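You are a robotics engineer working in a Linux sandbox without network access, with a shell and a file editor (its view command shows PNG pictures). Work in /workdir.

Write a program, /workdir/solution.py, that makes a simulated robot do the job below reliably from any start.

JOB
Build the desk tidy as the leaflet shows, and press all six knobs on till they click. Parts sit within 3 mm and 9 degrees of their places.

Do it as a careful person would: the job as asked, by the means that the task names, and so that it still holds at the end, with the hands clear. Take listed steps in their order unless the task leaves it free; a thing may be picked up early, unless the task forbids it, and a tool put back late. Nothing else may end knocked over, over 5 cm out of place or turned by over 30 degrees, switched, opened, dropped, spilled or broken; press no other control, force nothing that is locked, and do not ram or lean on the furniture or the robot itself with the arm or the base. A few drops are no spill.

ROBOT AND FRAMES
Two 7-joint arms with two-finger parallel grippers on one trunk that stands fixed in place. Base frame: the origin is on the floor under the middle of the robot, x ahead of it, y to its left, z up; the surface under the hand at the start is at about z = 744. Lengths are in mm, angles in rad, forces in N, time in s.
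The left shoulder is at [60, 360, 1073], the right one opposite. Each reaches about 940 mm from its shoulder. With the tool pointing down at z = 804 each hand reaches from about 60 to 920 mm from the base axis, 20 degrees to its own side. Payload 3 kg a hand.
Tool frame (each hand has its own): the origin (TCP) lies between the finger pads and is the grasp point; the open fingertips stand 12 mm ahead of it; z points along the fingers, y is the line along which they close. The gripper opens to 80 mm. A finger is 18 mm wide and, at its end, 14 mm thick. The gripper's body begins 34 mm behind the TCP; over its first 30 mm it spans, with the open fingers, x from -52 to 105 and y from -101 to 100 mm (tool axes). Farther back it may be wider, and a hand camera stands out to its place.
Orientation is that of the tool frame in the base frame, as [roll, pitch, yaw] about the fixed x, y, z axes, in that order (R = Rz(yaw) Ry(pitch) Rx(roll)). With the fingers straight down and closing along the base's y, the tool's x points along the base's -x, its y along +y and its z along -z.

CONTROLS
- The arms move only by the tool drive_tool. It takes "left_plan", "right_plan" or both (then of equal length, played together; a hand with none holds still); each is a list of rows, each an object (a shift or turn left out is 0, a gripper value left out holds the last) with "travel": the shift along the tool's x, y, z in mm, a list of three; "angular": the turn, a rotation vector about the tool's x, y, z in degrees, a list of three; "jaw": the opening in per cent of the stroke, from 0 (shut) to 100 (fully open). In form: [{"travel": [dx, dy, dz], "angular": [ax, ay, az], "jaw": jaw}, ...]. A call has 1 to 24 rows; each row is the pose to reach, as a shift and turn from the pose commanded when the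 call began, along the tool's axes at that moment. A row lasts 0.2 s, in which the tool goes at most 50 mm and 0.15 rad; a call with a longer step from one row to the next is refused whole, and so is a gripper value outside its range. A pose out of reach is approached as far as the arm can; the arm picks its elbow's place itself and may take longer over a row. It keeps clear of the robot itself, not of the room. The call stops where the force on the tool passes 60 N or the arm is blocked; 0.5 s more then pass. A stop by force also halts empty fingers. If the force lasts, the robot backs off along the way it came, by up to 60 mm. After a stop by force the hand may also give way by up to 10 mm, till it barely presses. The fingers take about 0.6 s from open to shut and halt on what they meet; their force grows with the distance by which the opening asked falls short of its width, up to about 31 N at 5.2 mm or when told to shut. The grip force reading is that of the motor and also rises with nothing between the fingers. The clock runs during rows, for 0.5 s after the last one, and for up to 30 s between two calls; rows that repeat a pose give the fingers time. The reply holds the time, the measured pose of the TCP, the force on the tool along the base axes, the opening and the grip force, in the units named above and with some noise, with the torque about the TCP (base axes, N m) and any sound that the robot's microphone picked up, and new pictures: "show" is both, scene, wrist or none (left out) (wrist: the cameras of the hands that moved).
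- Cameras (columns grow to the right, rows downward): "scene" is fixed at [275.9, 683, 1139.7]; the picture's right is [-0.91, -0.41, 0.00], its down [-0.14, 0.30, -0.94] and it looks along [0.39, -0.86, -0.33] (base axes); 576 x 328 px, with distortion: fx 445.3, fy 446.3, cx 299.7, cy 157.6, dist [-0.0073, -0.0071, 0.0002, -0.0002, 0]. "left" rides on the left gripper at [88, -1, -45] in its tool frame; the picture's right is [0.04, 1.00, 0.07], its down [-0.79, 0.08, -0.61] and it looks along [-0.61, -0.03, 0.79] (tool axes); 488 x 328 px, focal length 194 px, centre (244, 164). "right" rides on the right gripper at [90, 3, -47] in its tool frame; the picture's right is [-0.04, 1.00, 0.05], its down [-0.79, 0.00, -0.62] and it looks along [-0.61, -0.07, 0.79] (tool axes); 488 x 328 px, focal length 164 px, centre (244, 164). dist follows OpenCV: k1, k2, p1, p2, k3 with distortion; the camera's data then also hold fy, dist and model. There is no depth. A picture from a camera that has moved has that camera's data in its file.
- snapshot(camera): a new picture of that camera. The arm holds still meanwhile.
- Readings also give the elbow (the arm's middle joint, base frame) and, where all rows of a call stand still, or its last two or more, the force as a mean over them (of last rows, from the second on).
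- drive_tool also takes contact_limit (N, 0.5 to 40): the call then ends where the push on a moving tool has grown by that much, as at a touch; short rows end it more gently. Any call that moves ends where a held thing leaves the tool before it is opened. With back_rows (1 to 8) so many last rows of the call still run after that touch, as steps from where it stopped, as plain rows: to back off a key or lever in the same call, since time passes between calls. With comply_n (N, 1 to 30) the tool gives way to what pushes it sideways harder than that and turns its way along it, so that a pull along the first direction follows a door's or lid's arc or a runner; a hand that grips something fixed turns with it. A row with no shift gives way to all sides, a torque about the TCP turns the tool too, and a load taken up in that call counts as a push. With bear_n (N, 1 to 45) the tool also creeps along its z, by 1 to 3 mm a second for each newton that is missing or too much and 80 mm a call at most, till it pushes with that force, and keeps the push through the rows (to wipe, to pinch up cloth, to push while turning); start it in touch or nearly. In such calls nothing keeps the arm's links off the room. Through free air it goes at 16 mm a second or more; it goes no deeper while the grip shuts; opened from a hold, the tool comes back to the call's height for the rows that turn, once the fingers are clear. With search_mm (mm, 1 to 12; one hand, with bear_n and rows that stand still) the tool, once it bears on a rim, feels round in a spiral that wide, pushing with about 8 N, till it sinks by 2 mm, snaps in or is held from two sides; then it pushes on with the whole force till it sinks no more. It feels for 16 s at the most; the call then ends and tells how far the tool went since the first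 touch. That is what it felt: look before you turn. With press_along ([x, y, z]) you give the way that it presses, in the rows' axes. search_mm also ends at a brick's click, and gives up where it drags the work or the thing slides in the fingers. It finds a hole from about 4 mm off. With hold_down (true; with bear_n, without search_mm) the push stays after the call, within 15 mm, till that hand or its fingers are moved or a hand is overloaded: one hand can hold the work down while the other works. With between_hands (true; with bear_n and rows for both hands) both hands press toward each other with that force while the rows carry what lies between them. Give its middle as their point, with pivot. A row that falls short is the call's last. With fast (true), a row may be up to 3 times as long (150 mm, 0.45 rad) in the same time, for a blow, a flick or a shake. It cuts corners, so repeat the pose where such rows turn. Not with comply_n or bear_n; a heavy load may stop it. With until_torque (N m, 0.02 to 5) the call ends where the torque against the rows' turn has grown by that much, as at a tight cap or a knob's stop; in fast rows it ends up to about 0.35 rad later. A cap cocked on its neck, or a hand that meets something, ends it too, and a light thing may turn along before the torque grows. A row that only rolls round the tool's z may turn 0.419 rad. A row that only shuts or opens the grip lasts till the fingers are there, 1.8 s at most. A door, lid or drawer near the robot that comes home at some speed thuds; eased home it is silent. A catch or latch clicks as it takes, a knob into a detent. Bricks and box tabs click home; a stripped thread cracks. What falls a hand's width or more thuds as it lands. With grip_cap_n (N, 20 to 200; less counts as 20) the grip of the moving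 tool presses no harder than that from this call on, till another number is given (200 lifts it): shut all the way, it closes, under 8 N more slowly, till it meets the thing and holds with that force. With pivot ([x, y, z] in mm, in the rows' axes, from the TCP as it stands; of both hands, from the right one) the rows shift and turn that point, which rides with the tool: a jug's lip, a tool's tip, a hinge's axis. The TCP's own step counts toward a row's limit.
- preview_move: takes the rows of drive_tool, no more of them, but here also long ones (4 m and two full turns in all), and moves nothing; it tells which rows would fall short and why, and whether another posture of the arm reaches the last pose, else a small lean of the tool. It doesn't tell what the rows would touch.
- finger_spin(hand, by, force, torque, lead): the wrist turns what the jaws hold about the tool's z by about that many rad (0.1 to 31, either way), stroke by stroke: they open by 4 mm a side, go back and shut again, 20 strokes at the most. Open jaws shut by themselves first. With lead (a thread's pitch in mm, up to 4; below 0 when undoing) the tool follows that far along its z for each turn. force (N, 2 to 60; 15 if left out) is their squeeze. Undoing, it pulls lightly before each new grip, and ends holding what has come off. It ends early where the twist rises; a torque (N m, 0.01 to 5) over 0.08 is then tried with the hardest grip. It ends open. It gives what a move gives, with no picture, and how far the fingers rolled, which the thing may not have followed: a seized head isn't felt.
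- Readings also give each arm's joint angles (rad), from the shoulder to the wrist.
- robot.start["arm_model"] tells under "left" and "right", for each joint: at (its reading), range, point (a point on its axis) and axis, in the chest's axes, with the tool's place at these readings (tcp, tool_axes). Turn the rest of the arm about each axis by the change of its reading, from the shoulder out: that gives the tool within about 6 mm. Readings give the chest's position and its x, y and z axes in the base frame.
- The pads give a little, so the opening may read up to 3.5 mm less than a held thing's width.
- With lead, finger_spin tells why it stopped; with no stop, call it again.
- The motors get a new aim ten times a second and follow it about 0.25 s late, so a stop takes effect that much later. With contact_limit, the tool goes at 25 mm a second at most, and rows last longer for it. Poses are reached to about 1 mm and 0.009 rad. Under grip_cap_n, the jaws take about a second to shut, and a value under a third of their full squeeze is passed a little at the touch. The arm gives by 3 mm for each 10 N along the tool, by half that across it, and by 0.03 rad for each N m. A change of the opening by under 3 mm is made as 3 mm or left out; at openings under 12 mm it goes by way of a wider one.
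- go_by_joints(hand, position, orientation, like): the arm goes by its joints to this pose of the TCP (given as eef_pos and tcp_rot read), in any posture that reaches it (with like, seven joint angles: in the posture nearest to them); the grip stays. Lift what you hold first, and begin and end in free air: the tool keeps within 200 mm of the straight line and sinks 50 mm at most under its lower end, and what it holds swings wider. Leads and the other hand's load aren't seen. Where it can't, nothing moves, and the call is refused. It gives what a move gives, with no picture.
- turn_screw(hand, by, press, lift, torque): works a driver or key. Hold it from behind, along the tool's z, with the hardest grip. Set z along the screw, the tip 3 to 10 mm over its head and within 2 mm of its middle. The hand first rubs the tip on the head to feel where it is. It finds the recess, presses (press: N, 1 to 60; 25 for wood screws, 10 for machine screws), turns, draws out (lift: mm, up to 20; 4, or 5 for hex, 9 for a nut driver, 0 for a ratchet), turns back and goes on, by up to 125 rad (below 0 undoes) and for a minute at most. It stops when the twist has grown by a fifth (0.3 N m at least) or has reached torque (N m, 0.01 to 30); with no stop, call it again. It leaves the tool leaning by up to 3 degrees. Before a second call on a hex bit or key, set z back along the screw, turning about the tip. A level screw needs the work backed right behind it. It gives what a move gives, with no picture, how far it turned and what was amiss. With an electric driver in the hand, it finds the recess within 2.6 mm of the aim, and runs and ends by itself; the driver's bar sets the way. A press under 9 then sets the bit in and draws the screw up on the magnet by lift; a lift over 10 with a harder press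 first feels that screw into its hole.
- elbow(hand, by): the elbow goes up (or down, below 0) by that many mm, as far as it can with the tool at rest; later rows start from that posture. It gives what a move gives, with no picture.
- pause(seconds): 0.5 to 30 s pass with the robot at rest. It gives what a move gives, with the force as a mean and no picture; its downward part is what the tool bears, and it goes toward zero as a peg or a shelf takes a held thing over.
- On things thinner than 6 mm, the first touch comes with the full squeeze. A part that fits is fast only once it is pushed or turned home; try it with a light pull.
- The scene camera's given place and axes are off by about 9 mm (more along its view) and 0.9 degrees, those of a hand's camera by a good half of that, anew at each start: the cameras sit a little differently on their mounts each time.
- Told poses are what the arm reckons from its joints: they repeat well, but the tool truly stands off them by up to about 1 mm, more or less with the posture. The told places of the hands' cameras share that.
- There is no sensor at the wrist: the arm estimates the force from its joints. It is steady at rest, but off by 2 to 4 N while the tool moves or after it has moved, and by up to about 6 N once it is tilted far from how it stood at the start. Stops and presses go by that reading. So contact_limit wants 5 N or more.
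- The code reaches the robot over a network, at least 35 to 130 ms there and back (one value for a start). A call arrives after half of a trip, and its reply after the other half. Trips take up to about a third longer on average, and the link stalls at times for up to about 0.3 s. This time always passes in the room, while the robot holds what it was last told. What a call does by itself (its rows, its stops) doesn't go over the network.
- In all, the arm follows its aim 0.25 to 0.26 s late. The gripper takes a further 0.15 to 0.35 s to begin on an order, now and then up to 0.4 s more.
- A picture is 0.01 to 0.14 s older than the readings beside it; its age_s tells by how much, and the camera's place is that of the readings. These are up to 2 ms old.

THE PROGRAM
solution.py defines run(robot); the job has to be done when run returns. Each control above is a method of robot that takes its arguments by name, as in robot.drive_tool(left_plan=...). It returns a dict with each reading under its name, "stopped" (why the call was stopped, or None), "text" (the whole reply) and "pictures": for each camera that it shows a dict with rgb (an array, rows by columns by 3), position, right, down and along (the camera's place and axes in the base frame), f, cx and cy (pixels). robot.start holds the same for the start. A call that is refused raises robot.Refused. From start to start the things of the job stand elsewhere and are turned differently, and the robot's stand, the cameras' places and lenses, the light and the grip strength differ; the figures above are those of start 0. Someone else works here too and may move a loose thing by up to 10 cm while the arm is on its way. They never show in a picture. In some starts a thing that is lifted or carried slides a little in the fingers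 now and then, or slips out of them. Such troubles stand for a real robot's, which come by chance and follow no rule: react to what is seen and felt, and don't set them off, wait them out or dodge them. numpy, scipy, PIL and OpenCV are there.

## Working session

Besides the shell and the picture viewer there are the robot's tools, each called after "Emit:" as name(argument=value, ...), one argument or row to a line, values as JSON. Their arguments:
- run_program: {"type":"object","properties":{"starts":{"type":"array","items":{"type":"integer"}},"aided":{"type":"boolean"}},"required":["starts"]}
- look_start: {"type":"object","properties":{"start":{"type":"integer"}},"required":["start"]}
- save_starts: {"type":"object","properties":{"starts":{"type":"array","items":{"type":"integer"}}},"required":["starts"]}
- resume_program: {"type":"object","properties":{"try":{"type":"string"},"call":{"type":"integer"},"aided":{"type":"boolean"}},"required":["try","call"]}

Start 0 reads:
t: 0.0
left_eef_pos: [636.8, 139.5, 997.8]
left_tcp_rot: [-3.142, 0.0, 3.141]
left_ft_force: [0.0, 0.0, 0.0]
left_ft_torque: [0.0, 0.0, 0.0]
left_finger_gap: 80.2
left_grasp_force: 0.1
left_joint angles: [0.291, 0.279, 0.079, 1.894, -0.026, 0.969, 0.382]
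left_elbow: [216.9, 306.0, 1354.0]
right_eef_pos: [455.8, -245.0, 1054.5]
right_tcp_rot: [-3.141, 0.0, -3.141]
right_ft_force: [0.0, 0.0, 0.0]
right_ft_torque: [0.0, 0.0, 0.0]
right_finger_gap: 80.2
right_grasp_force: 0.0
right_joint angles: [0.176, -0.396, 0.101, 2.527, 0.045, 1.009, 0.244]
right_elbow: [12.7, -360.1, 1396.1]
chest position: [0.0, -0.2, 1073.0]
chest axes: [[1.0, 0.0003, 0.0], [-0.0003, 1.0, 0.0], [0.0, 0.0, 1.0]]
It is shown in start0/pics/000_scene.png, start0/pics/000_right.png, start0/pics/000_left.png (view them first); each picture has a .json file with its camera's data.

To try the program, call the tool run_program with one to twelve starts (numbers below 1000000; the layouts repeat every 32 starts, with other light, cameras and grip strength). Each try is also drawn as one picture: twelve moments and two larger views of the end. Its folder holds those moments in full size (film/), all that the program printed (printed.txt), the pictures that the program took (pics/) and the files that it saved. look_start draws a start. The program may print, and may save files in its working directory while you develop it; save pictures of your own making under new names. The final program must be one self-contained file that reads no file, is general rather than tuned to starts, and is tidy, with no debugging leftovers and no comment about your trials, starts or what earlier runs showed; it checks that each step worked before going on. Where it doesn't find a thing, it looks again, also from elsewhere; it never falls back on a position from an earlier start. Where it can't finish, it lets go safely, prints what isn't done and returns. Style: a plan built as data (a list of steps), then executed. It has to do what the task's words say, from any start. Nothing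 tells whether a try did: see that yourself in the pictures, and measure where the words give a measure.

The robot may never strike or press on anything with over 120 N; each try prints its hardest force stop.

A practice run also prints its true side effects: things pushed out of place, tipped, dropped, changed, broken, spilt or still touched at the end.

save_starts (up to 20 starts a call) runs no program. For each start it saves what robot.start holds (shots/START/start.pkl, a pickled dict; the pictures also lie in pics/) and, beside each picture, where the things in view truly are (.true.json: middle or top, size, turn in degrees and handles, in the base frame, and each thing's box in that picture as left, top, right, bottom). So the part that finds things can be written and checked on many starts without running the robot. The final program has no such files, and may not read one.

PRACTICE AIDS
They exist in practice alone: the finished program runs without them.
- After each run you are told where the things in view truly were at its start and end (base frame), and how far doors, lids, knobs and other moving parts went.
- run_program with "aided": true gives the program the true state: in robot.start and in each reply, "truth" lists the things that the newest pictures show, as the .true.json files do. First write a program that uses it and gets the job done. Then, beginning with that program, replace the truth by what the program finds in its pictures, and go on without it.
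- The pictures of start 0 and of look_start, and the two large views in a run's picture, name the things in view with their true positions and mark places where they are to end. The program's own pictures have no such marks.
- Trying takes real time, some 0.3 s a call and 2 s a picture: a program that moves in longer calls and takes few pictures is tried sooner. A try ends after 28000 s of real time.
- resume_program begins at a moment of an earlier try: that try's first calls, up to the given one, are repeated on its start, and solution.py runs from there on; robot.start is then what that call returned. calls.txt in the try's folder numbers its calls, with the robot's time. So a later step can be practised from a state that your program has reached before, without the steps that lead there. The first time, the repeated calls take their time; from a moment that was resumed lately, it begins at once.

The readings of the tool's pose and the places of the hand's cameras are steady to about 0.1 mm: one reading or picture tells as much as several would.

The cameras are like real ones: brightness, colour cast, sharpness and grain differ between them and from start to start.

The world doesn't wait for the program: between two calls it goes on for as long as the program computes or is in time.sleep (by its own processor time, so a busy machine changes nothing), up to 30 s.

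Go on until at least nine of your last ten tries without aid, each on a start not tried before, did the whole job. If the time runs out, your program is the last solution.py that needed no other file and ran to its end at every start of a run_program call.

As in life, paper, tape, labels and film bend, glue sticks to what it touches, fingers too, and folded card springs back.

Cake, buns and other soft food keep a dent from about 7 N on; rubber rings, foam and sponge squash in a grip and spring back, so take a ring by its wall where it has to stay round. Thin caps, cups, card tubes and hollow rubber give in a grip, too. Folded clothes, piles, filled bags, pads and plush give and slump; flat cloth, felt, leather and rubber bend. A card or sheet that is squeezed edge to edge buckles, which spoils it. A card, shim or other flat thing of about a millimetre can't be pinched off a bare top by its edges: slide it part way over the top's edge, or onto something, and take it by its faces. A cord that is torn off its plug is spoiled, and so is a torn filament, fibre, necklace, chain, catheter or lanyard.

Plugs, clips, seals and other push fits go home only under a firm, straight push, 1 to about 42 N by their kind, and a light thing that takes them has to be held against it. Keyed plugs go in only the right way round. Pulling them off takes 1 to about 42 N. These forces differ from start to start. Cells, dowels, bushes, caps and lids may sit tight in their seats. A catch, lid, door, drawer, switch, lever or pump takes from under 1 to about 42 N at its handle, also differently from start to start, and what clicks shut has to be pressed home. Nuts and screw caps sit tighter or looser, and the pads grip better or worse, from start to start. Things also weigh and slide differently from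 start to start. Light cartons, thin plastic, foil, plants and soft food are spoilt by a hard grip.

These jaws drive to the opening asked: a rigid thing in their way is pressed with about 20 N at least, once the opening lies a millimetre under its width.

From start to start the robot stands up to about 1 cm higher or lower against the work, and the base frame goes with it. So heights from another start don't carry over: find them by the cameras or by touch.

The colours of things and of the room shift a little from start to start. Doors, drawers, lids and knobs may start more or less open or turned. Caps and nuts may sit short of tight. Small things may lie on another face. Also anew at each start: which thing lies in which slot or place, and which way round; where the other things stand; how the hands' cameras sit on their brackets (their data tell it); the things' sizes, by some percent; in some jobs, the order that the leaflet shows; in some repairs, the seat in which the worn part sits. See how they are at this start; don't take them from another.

```bash
cd /workdir; ls -laR . | head -50; cat start0/pics/*.json; nproc; free -g; python3 -c "import cv2, numpy, scipy; print(cv2.__version__, numpy.__version__, scipy.__version__)"
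```

```text
.:
total 16
drwxr-xr-x  4 agent agent 4096 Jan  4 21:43 .
drwxr-xr-x 22 root  root  4096 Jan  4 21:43 ..
drwxr-xr-x  2 agent agent 4096 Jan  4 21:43 pics
drwxr-xr-x  3 agent agent 4096 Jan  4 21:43 start0

./pics:
total 8
drwxr-xr-x 2 agent agent 4096 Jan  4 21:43 .
drwxr-xr-x 4 agent agent 4096 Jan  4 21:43 ..

./start0:
total 12
drwxr-xr-x 3 agent agent 4096 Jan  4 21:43 .
drwxr-xr-x 4 agent agent 4096 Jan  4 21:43 ..
drwxr-xr-x 2 agent agent 4096 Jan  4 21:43 pics

./start0/pics:
total 812
drwxr-xr-x 2 agent agent   4096 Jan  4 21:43 .
drwxr-xr-x 3 agent agent   4096 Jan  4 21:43 ..
-rw-r--r-- 1 agent agent    195 Jan  1  1970 000_left.json
-rw-r--r-- 1 agent agent 242178 Jan  1  1970 000_left.png
-rw-r--r-- 1 agent agent    198 Jan  1  1970 000_right.json
-rw-r--r-- 1 agent agent 242763 Jan  1  1970 000_right.png
-rw-r--r-- 1 agent agent    276 Jan  1  1970 000_scene.json
-rw-r--r-- 1 agent agent 318245 Jan  1  1970 000_scene.png
{"position": [548.0, 138.8, 1043.3], "right": [-0.042, 0.9968, -0.0679], "down": [0.7882, 0.0748, 0.6109], "along": [0.614, -0.0278, -0.7888], "f": 193.9, "cx": 244.0, "cy": 164.0, "age_s": 0.04}{"position": [365.6, -241.5, 1101.2], "right": [0.0428, 0.9978, -0.0514], "down": [0.7881, -0.0022, 0.6155], "along": [0.614, -0.0669, -0.7864], "f": 163.8, "cx": 244.0, "cy": 164.0, "age_s": 0.024}{"position": [275.9, 683.0, 1139.7], "right": [-0.9099, -0.4149, 0.0], "down": [-0.1389, 0.3047, -0.9423], "along": [0.3909, -0.8573, -0.3349], "f": 445.3, "cx": 299.7, "cy": 157.6, "fy": 446.3, "dist": [-0.0073, -0.0071, 0.0002, -0.0002, 0], "model": "radial", "age_s": 0.02}2
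               total        used        free      shared  buff/cache   available
Mem:               3           0           3           0           0           3
Swap:              0           0           0
4.12.0 2.3.5 1.16.1
```

View /workdir/start0/pics/000_scene.png

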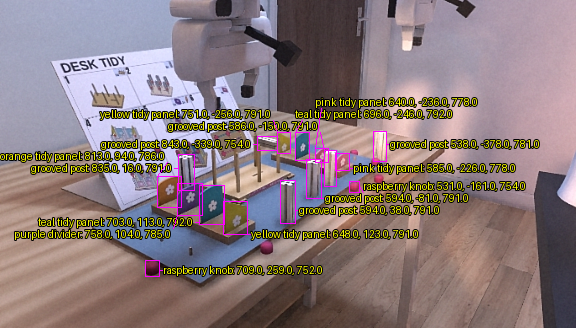

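View /workdir/start0/pics/000_right.png

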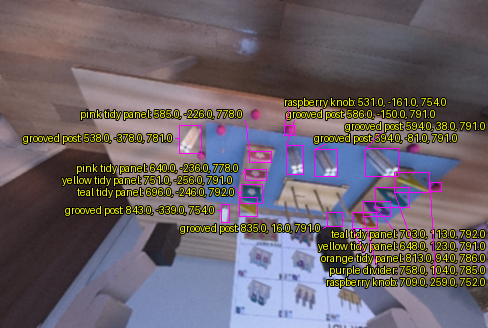

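View /workdir/start0/pics/000_left.png

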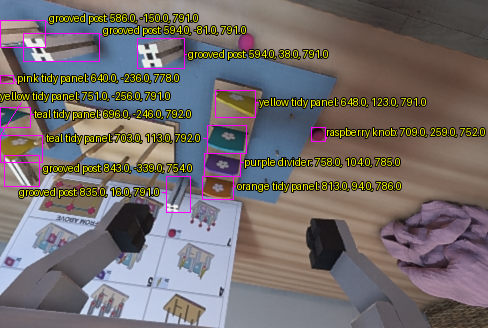

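Emit:
save_starts(
  starts=[0,1,2,3,4,5,6,7,8,9,10,11,12,13,14,15,16,17,18,19],
)

```text
shots/0: start.pkl, pics/000_scene.true.json, pics/000_right.true.json, pics/000_left.true.json
shots/1: start.pkl, pics/000_scene.true.json, pics/000_right.true.json, pics/000_left.true.json
shots/2: start.pkl, pics/000_scene.true.json, pics/000_right.true.json, pics/000_left.true.json
shots/3: start.pkl, pics/000_scene.true.json, pics/000_right.true.json, pics/000_left.true.json
shots/4: start.pkl, pics/000_scene.true.json, pics/000_right.true.json, pics/000_left.true.json
shots/5: start.pkl, pics/000_scene.true.json, pics/000_right.true.json, pics/000_left.true.json
shots/6: start.pkl, pics/000_scene.true.json, pics/000_right.true.json, pics/000_left.true.json
shots/7: start.pkl, pics/000_scene.true.json, pics/000_right.true.json, pics/000_left.true.json
shots/8: start.pkl, pics/000_scene.true.json, pics/000_right.true.json, pics/000_left.true.json
shots/9: start.pkl, pics/000_scene.true.json, pics/000_right.true.json, pics/000_left.true.json
shots/10: start.pkl, pics/000_scene.true.json, pics/000_right.true.json, pics/000_left.true.json
shots/11: start.pkl, pics/000_scene.true.json, pics/000_right.true.json, pics/000_left.true.json
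shots/12: start.pkl, pics/000_scene.true.json, pics/000_right.true.json, pics/000_left.true.json
shots/13: start.pkl, pics/000_scene.true.json, pics/000_right.true.json, pics/000_left.true.json
shots/14: start.pkl, pics/000_scene.true.json, pics/000_right.true.json, pics/000_left.true.json
shots/15: start.pkl, pics/000_scene.true.json, pics/000_right.true.json, pics/000_left.true.json
shots/16: start.pkl, pics/000_scene.true.json, pics/000_right.true.json, pics/000_left.true.json
shots/17: start.pkl, pics/000_scene.true.json, pics/000_right.true.json, pics/000_left.true.json
shots/18: start.pkl, pics/000_scene.true.json, pics/000_right.true.json, pics/000_left.true.json
shots/19: start.pkl, pics/000_scene.true.json, pics/000_right.true.json, pics/000_left.true.json
```

Emit:
look_start(
  start=1,
)

```text
t: 0.0
left_eef_pos: [619.1, 313.8, 1042.0]
left_tcp_rot: [3.141, 0.0, 3.142]
left_ft_force: [0.0, 0.0, 0.0]
left_ft_torque: [0.0, 0.0, 0.0]
left_finger_gap: 80.0
left_grasp_force: 0.2
left_joint angles: [0.087, 0.068, -0.005, 2.063, 0.0, 1.012, 0.082]
left_elbow: [163.2, 350.9, 1382.8]
right_eef_pos: [538.8, -97.0, 1011.1]
right_tcp_rot: [-3.14, 0.002, 3.142]
right_ft_force: [0.0, 0.0, 0.0]
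right_ft_torque: [0.0, 0.0, 0.0]
right_finger_gap: 80.0
right_grasp_force: 0.1
right_joint angles: [0.421, 0.063, 0.084, 2.154, -0.009, 0.925, 0.508]
right_elbow: [150.1, -311.8, 1382.9]
chest position: [-0.1, -0.1, 1073.0]
chest axes: [[1.0, -0.0005, 0.0], [0.0005, 1.0, 0.0], [0.0, 0.0, 1.0]]
pictures: runs/002_start1/pics/000_scene.png, runs/002_start1/pics/000_right.png, runs/002_start1/pics/000_left.png
```

```bash
cd /workdir; ls shots/0 shots/0/pics; cat shots/0/pics/000_scene.true.json; echo; cat shots/0/pics/000_left.true.json; python3 -c "
import pickle
d=pickle.load(open('shots/0/start.pkl','rb'))
for k,v in d.items():
    if k=='pictures':
        for c,p in v.items(): print(c,{a:(b if a!='rgb' else b.shape) for a,b in p.items()})
    else: print(k,repr(v))
"
```

```text
shots/0:
pics
start.pkl

shots/0/pics:
000_left.json
000_left.png
000_left.true.json
000_right.json
000_right.png
000_right.true.json
000_scene.json
000_scene.png
000_scene.true.json
{"time_s": 0.0, "things": [{"name": "grooved post", "centre": [594.0, -81.0, 791.0], "size": [21.0, 21.0, 74.0], "yaw": -87.0, "tilt": 0, "foot_top_z": [754.0, 828.0], "box": [306, 159, 321, 198]}, {"name": "grooved post", "centre": [594.0, 38.0, 791.0], "size": [21.0, 21.0, 74.0], "yaw": -84.0, "tilt": 0, "foot_top_z": [754.0, 828.0], "box": [280, 180, 295, 223]}, {"name": "grooved post", "centre": [835.0, 16.0, 791.0], "size": [21.0, 21.0, 74.0], "yaw": 171.0, "tilt": 0, "foot_top_z": [754.0, 828.0], "box": [178, 154, 194, 190]}, {"name": "grooved post", "centre": [538.0, -378.0, 781.0], "size": [21.0, 21.0, 74.0], "yaw": 52.0, "tilt": 0, "foot_top_z": [744.0, 818.0], "box": [373, 131, 386, 161]}, {"name": "grooved post", "centre": [586.0, -150.0, 791.0], "size": [21.0, 21.0, 74.0], "yaw": 108.0, "tilt": 0, "foot_top_z":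 [754.0, 828.0], "box": [324, 150, 336, 186]}, {"name": "grooved post", "centre": [843.0, -339.0, 754.0], "size": [21.0, 21.0, 74.0], "yaw": -60.0, "tilt": 90, "foot_top_z": [744.0, 765.0], "box": [257, 136, 277, 150]}, {"name": "teal tidy panel", "centre": [703.0, 113.0, 792.0], "size": [52.0, 4.0, 71.0], "yaw": -100.0, "tilt": 0, "foot_top_z": [757.0, 828.0], "box": [199, 185, 224, 224]}, {"name": "teal tidy panel", "centre": [696.0, -246.0, 792.0], "size": [52.0, 4.0, 71.0], "yaw": 80.0, "tilt": 0, "foot_top_z": [757.0, 828.0], "box": [295, 132, 309, 160]}, {"name": "yellow tidy panel", "centre": [648.0, 123.0, 791.0], "size": [52.0, 4.0, 69.0], "yaw": 80.0, "tilt": 0, "foot_top_z": [757.0, 826.0], "box": [223, 201, 247, 234]}, {"name": "yellow tidy panel", "centre": [751.0, -256.0, 791.0], "size": [52.0, 4.0, 69.0], "yaw": 80.0, "tilt": 0, "foot_top_z": [757.0, 826.0], "box": [277, 132, 290, 153]}, {"name": "orange tidy panel", "centre": [813.0, 94.0, 786.0], "size": [52.0, 4.0, 58.0], "yaw": 80.0, "tilt": 0, "foot_top_z": [757.0, 815.0], "box": [157, 176, 181, 207]}, {"name": "purple divider", "centre": [758.0, 104.0, 785.0], "size": [56.0, 4.0, 56.0], "yaw": -100.0, "tilt": 0, "foot_top_z": [757.0, 813.0], "box": [177, 183, 202, 215]}, {"name": "pink tidy panel", "centre": [640.0, -236.0, 778.0], "size": [52.0, 4.0, 43.0], "yaw": -100.0, "tilt": 0, "foot_top_z": [757.0, 800.0], "box": [315, 148, 328, 162]}, {"name": "pink tidy panel", "centre": [585.0, -226.0, 778.0], "size": [52.0, 4.0, 43.0], "yaw": -100.0, "tilt": 0, "foot_top_z": [757.0, 800.0], "box": [335, 153, 349, 170]}, {"name": "raspberry knob", "centre": [531.0, -161.0, 754.0], "size": [21.0, 21.0, 16.0], "yaw": 80.0, "tilt": 87, "foot_top_z": [744.0, 765.0], "box": [349, 181, 359, 192]}, {"name": "raspberry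 knob", "centre": [709.0, 259.0, 752.0], "size": [21.0, 21.0, 16.0], "yaw": -152.0, "tilt": 0, "foot_top_z": [744.0, 760.0], "box": [145, 260, 159, 276]}]}
{"time_s": 0.0, "things": [{"name": "grooved post", "centre": [594.0, -81.0, 791.0], "size": [21.0, 21.0, 74.0], "yaw": -87.0, "tilt": 0, "foot_top_z": [754.0, 828.0], "box": [23, 33, 99, 61]}, {"name": "grooved post", "centre": [594.0, 38.0, 791.0], "size": [21.0, 21.0, 74.0], "yaw": -84.0, "tilt": 0, "foot_top_z": [754.0, 828.0], "box": [137, 38, 184, 68]}, {"name": "grooved post", "centre": [835.0, 16.0, 791.0], "size": [21.0, 21.0, 74.0], "yaw": 171.0, "tilt": 0, "foot_top_z": [754.0, 828.0], "box": [166, 176, 190, 212]}, {"name": "grooved post", "centre": [538.0, -378.0, 781.0], "size": [21.0, 21.0, 74.0], "yaw": 52.0, "tilt": 0, "foot_top_z": [744.0, 818.0]}, {"name": "grooved post", "centre": [586.0, -150.0, 791.0], "size": [21.0, 21.0, 74.0], "yaw": 108.0, "tilt": 0, "foot_top_z": [754.0, 828.0], "box": [0, 20, 45, 47]}, {"name": "grooved post", "centre": [843.0, -339.0, 754.0], "size": [21.0, 21.0, 74.0], "yaw": -60.0, "tilt": 90, "foot_top_z": [744.0, 765.0], "box": [4, 155, 39, 186]}, {"name": "teal tidy panel", "centre": [703.0, 113.0, 792.0], "size": [52.0, 4.0, 71.0], "yaw": -100.0, "tilt": 0, "foot_top_z": [757.0, 828.0], "box": [207, 125, 246, 153]}, {"name": "teal tidy panel", "centre": [696.0, -246.0, 792.0], "size": [52.0, 4.0, 71.0], "yaw": 80.0, "tilt": 0, "foot_top_z": [757.0, 828.0], "box": [0, 107, 30, 127]}, {"name": "yellow tidy panel", "centre": [648.0, 123.0, 791.0], "size": [52.0, 4.0, 69.0], "yaw": 80.0, "tilt": 0, "foot_top_z": [757.0, 826.0], "box": [215, 90, 255, 117]}, {"name": "yellow tidy panel", "centre": [751.0, -256.0, 791.0], "size": [52.0, 4.0, 69.0], "yaw": 80.0, "tilt": 0, "foot_top_z":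 [757.0, 826.0], "box": [0, 135, 42, 162]}, {"name": "orange tidy panel", "centre": [813.0, 94.0, 786.0], "size": [52.0, 4.0, 58.0], "yaw": 80.0, "tilt": 0, "foot_top_z": [757.0, 815.0], "box": [202, 176, 233, 199]}, {"name": "purple divider", "centre": [758.0, 104.0, 785.0], "size": [56.0, 4.0, 56.0], "yaw": -100.0, "tilt": 0, "foot_top_z": [757.0, 813.0], "box": [204, 153, 240, 176]}, {"name": "pink tidy panel", "centre": [640.0, -236.0, 778.0], "size": [52.0, 4.0, 43.0], "yaw": -100.0, "tilt": 0, "foot_top_z": [757.0, 800.0], "box": [0, 75, 13, 83]}, {"name": "pink tidy panel", "centre": [585.0, -226.0, 778.0], "size": [52.0, 4.0, 43.0], "yaw": -100.0, "tilt": 0, "foot_top_z": [757.0, 800.0]}, {"name": "raspberry knob", "centre": [531.0, -161.0, 754.0], "size": [21.0, 21.0, 16.0], "yaw": 80.0, "tilt": 87, "foot_top_z": [744.0, 765.0]}, {"name": "raspberry knob", "centre": [709.0, 259.0, 752.0], "size": [21.0, 21.0, 16.0], "yaw": -152.0, "tilt": 0, "foot_top_z": [744.0, 760.0], "box": [311, 127, 325, 141]}]}stopped None
text 't: 0.0\nleft_eef_pos: [636.8, 139.5, 997.8]\nleft_tcp_rot: [-3.142, 0.0, 3.141]\nleft_ft_force: [0.0, 0.0, 0.0]\nleft_ft_torque: [0.0, 0.0, 0.0]\nleft_finger_gap: 80.2\nleft_grasp_force: 0.1\nleft_joint angles: [0.291, 0.279, 0.079, 1.894, -0.026, 0.969, 0.382]\nleft_elbow: [216.9, 306.0, 1354.0]\nright_eef_pos: [455.8, -245.0, 1054.5]\nright_tcp_rot: [-3.141, 0.0, -3.141]\nright_ft_force: [0.0, 0.0, 0.0]\nright_ft_torque: [0.0, 0.0, 0.0]\nright_finger_gap: 80.2\nright_grasp_force: 0.0\nright_joint angles: [0.176, -0.396, 0.101, 2.527, 0.045, 1.009, 0.244]\nright_elbow: [12.7, -360.1, 1396.1]\nchest position: [0.0, -0.2, 1073.0]\nchest axes: [[1.0, 0.0003, 0.0], [-0.0003, 1.0, 0.0], [0.0, 0.0, 1.0]]'
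t 0.0
left_eef_pos [636.8, 139.5, 997.8]
left_tcp_rot [-3.142, 0.0, 3.141]
left_ft_force [0.0, 0.0, 0.0]
left_ft_torque [0.0, 0.0, 0.0]
left_finger_gap 80.2
left_grasp_force 0.1
left_joint angles [0.291, 0.279, 0.079, 1.894, -0.026, 0.969, 0.382]
left_elbow [216.9, 306.0, 1354.0]
right_eef_pos [455.8, -245.0, 1054.5]
right_tcp_rot [-3.141, 0.0, -3.141]
right_ft_force [0.0, 0.0, 0.0]
right_ft_torque [0.0, 0.0, 0.0]
right_finger_gap 80.2
right_grasp_force 0.0
right_joint angles [0.176, -0.396, 0.101, 2.527, 0.045, 1.009, 0.244]
right_elbow [12.7, -360.1, 1396.1]
chest position [0.0, -0.2, 1073.0]
chest axes [[1.0, 0.0003, 0.0], [-0.0003, 1.0, 0.0], [0.0, 0.0, 1.0]]
scene {'position': array([ 275.9,  683. , 1139.7]), 'right': array([-0.9099, -0.4149,  0.    ]), 'down': array([-0.1389,  0.3047, -0.9423]), 'along': array([ 0.3909, -0.8573, -0.3349]), 'f': 445.3, 'cx': 299.7, 'cy': 157.6, 'fy': 446.3, 'dist': array([-0.0073, -0.0071,  0.0002, -0.0002,  0.    ]), 'model': 'radial', 'age_s': 0.02, 'rgb': (328, 576, 3)}
right {'position': array([ 365.6, -241.5, 1101.2]), 'right': array([ 0.0428,  0.9978, -0.0514]), 'down': array([ 0.7881, -0.0022,  0.6155]), 'along': array([ 0.614 , -0.0669, -0.7864]), 'f': 163.8, 'cx': 244.0, 'cy': 164.0, 'age_s': 0.024, 'rgb': (328, 488, 3)}
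left {'position': array([ 548. ,  138.8, 1043.3]), 'right': array([-0.042 ,  0.9968, -0.0679]), 'down': array([0.7882, 0.0748, 0.6109]), 'along': array([ 0.614 , -0.0278, -0.7888]), 'f': 193.9, 'cx': 244.0, 'cy': 164.0, 'age_s': 0.04, 'rgb': (328, 488, 3)}
arm_model {'left': {'at': [0.29182, 0.27978, 0.07906, 1.89333, -0.02705, 0.96918, 0.38258], 'range': [[-2.86234, 2.86234], [-1.72788, 1.72788], [-2.86234, 2.86234], [0.10472, 3.03687], [-2.86234, 2.86234], [-0.57596, 3.12414], [-3.64774, 2.07694]], 'point': [[60.0, 360.0, 0.0], [60.0, 360.0, 0.0], [143.6, 334.9, 303.7], [217.4, 305.9, 281.0], [555.2, 172.2, 131.8], [555.2, 172.2, 131.8], [636.9, 139.4, 24.8]], 'axis': [[0.0, 0.0, -1.0], [0.2877, 0.9577, 0.0], [-0.2645, 0.0795, -0.9611], [0.3595, 0.9329, -0.0218], [-0.7649, 0.308, 0.5657], [0.3738, 0.9275, 0.0005], [-0.0004, -0.0004, 1.0]], 'slides': [False, False, False, False, False, False, False], 'tcp': [636.9, 139.4, -75.2], 'tool_axes': [[-1.0, 0.0005, -0.0004], [0.0005, 1.0, 0.0004], [0.0004, 0.0004, -1.0]]}, 'right': {'at': [0.1768, -0.39549, 0.10053, 2.52654, 0.04573, 1.00967, 0.24522], 'range': [[-2.86234, 2.86234], [-1.72788, 1.72788], [-2.86234, 2.86234], [0.10472, 3.03687], [-2.86234, 2.86234], [-0.57596, 3.12414], [-3.64774, 2.07694]], 'point': [[60.0, -360.0, 0.0], [60.0, -360.0, 0.0], [-59.8, -381.4, 291.6], [13.3, -359.9, 323.2], [370.2, -266.7, 188.5], [370.2, -266.7, 188.5], [455.6, -245.4, 81.4]], 'axis': [[0.0, 0.0, 1.0], [-0.1758, 0.9844, 0.0], [-0.3792, -0.0677, 0.9228], [-0.2661, 0.9632, -0.0387], [0.8211, 0.2055, -0.5326], [-0.2428, 0.9701, 0.0], [-0.0005, -0.0001, -1.0]], 'slides': [False, False, False, False, False, False, False], 'tcp': [455.5, -245.4, -18.6], 'tool_axes': [[-1.0, -0.0001, 0.0005], [-0.0001, 1.0, -0.0001], [-0.0005, -0.0001,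 -1.0]]}}
```

View /workdir/runs/002_start1/pics/000_scene.png

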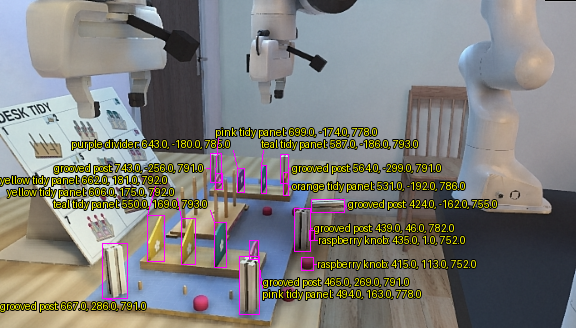

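View /workdir/runs/002_start1/pics/000_right.png

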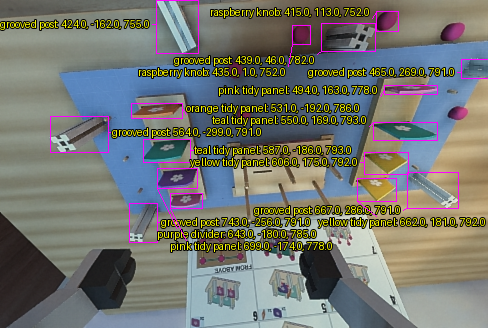

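Emit:
save_starts(
  starts=[20,21,22,23,24,25,26,27,28,29,30,31],
)

```text
shots/20: start.pkl, pics/000_scene.true.json, pics/000_right.true.json, pics/000_left.true.json
shots/21: start.pkl, pics/000_scene.true.json, pics/000_right.true.json, pics/000_left.true.json
shots/22: start.pkl, pics/000_scene.true.json, pics/000_right.true.json, pics/000_left.true.json
shots/23: start.pkl, pics/000_scene.true.json, pics/000_right.true.json, pics/000_left.true.json
shots/24: start.pkl, pics/000_scene.true.json, pics/000_right.true.json, pics/000_left.true.json
shots/25: start.pkl, pics/000_scene.true.json, pics/000_right.true.json, pics/000_left.true.json
shots/26: start.pkl, pics/000_scene.true.json, pics/000_right.true.json, pics/000_left.true.json
shots/27: start.pkl, pics/000_scene.true.json, pics/000_right.true.json, pics/000_left.true.json
shots/28: start.pkl, pics/000_scene.true.json, pics/000_right.true.json, pics/000_left.true.json
shots/29: start.pkl, pics/000_scene.true.json, pics/000_right.true.json, pics/000_left.true.json
shots/30: start.pkl, pics/000_scene.true.json, pics/000_right.true.json, pics/000_left.true.json
shots/31: start.pkl, pics/000_scene.true.json, pics/000_right.true.json, pics/000_left.true.json
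```

```bash
cd /workdir; mkdir -p v; cat > up.py <<'E'
import sys,cv2
# up.py in out scale [x0 y0 x1 y1] 
im=cv2.imread(sys.argv[1]); s=float(sys.argv[3])
if len(sys.argv)>4:
    x0,y0,x1,y1=map(int,sys.argv[4:8]); im=im[y0:y1,x0:x1]
if len(sys.argv)>8: im=cv2.rotate(im,cv2.ROTATE_180)
cv2.imwrite(sys.argv[2],cv2.resize(im,None,fx=s,fy=s,interpolation=cv2.INTER_CUBIC))
E
python3 up.py shots/0/pics/000_scene.png v/a.png 3; python3 up.py shots/1/pics/000_scene.png v/b.png 3;  python3 up.py shots/1/pics/000_right.png v/c.png 3
```

```text
(no output)
```

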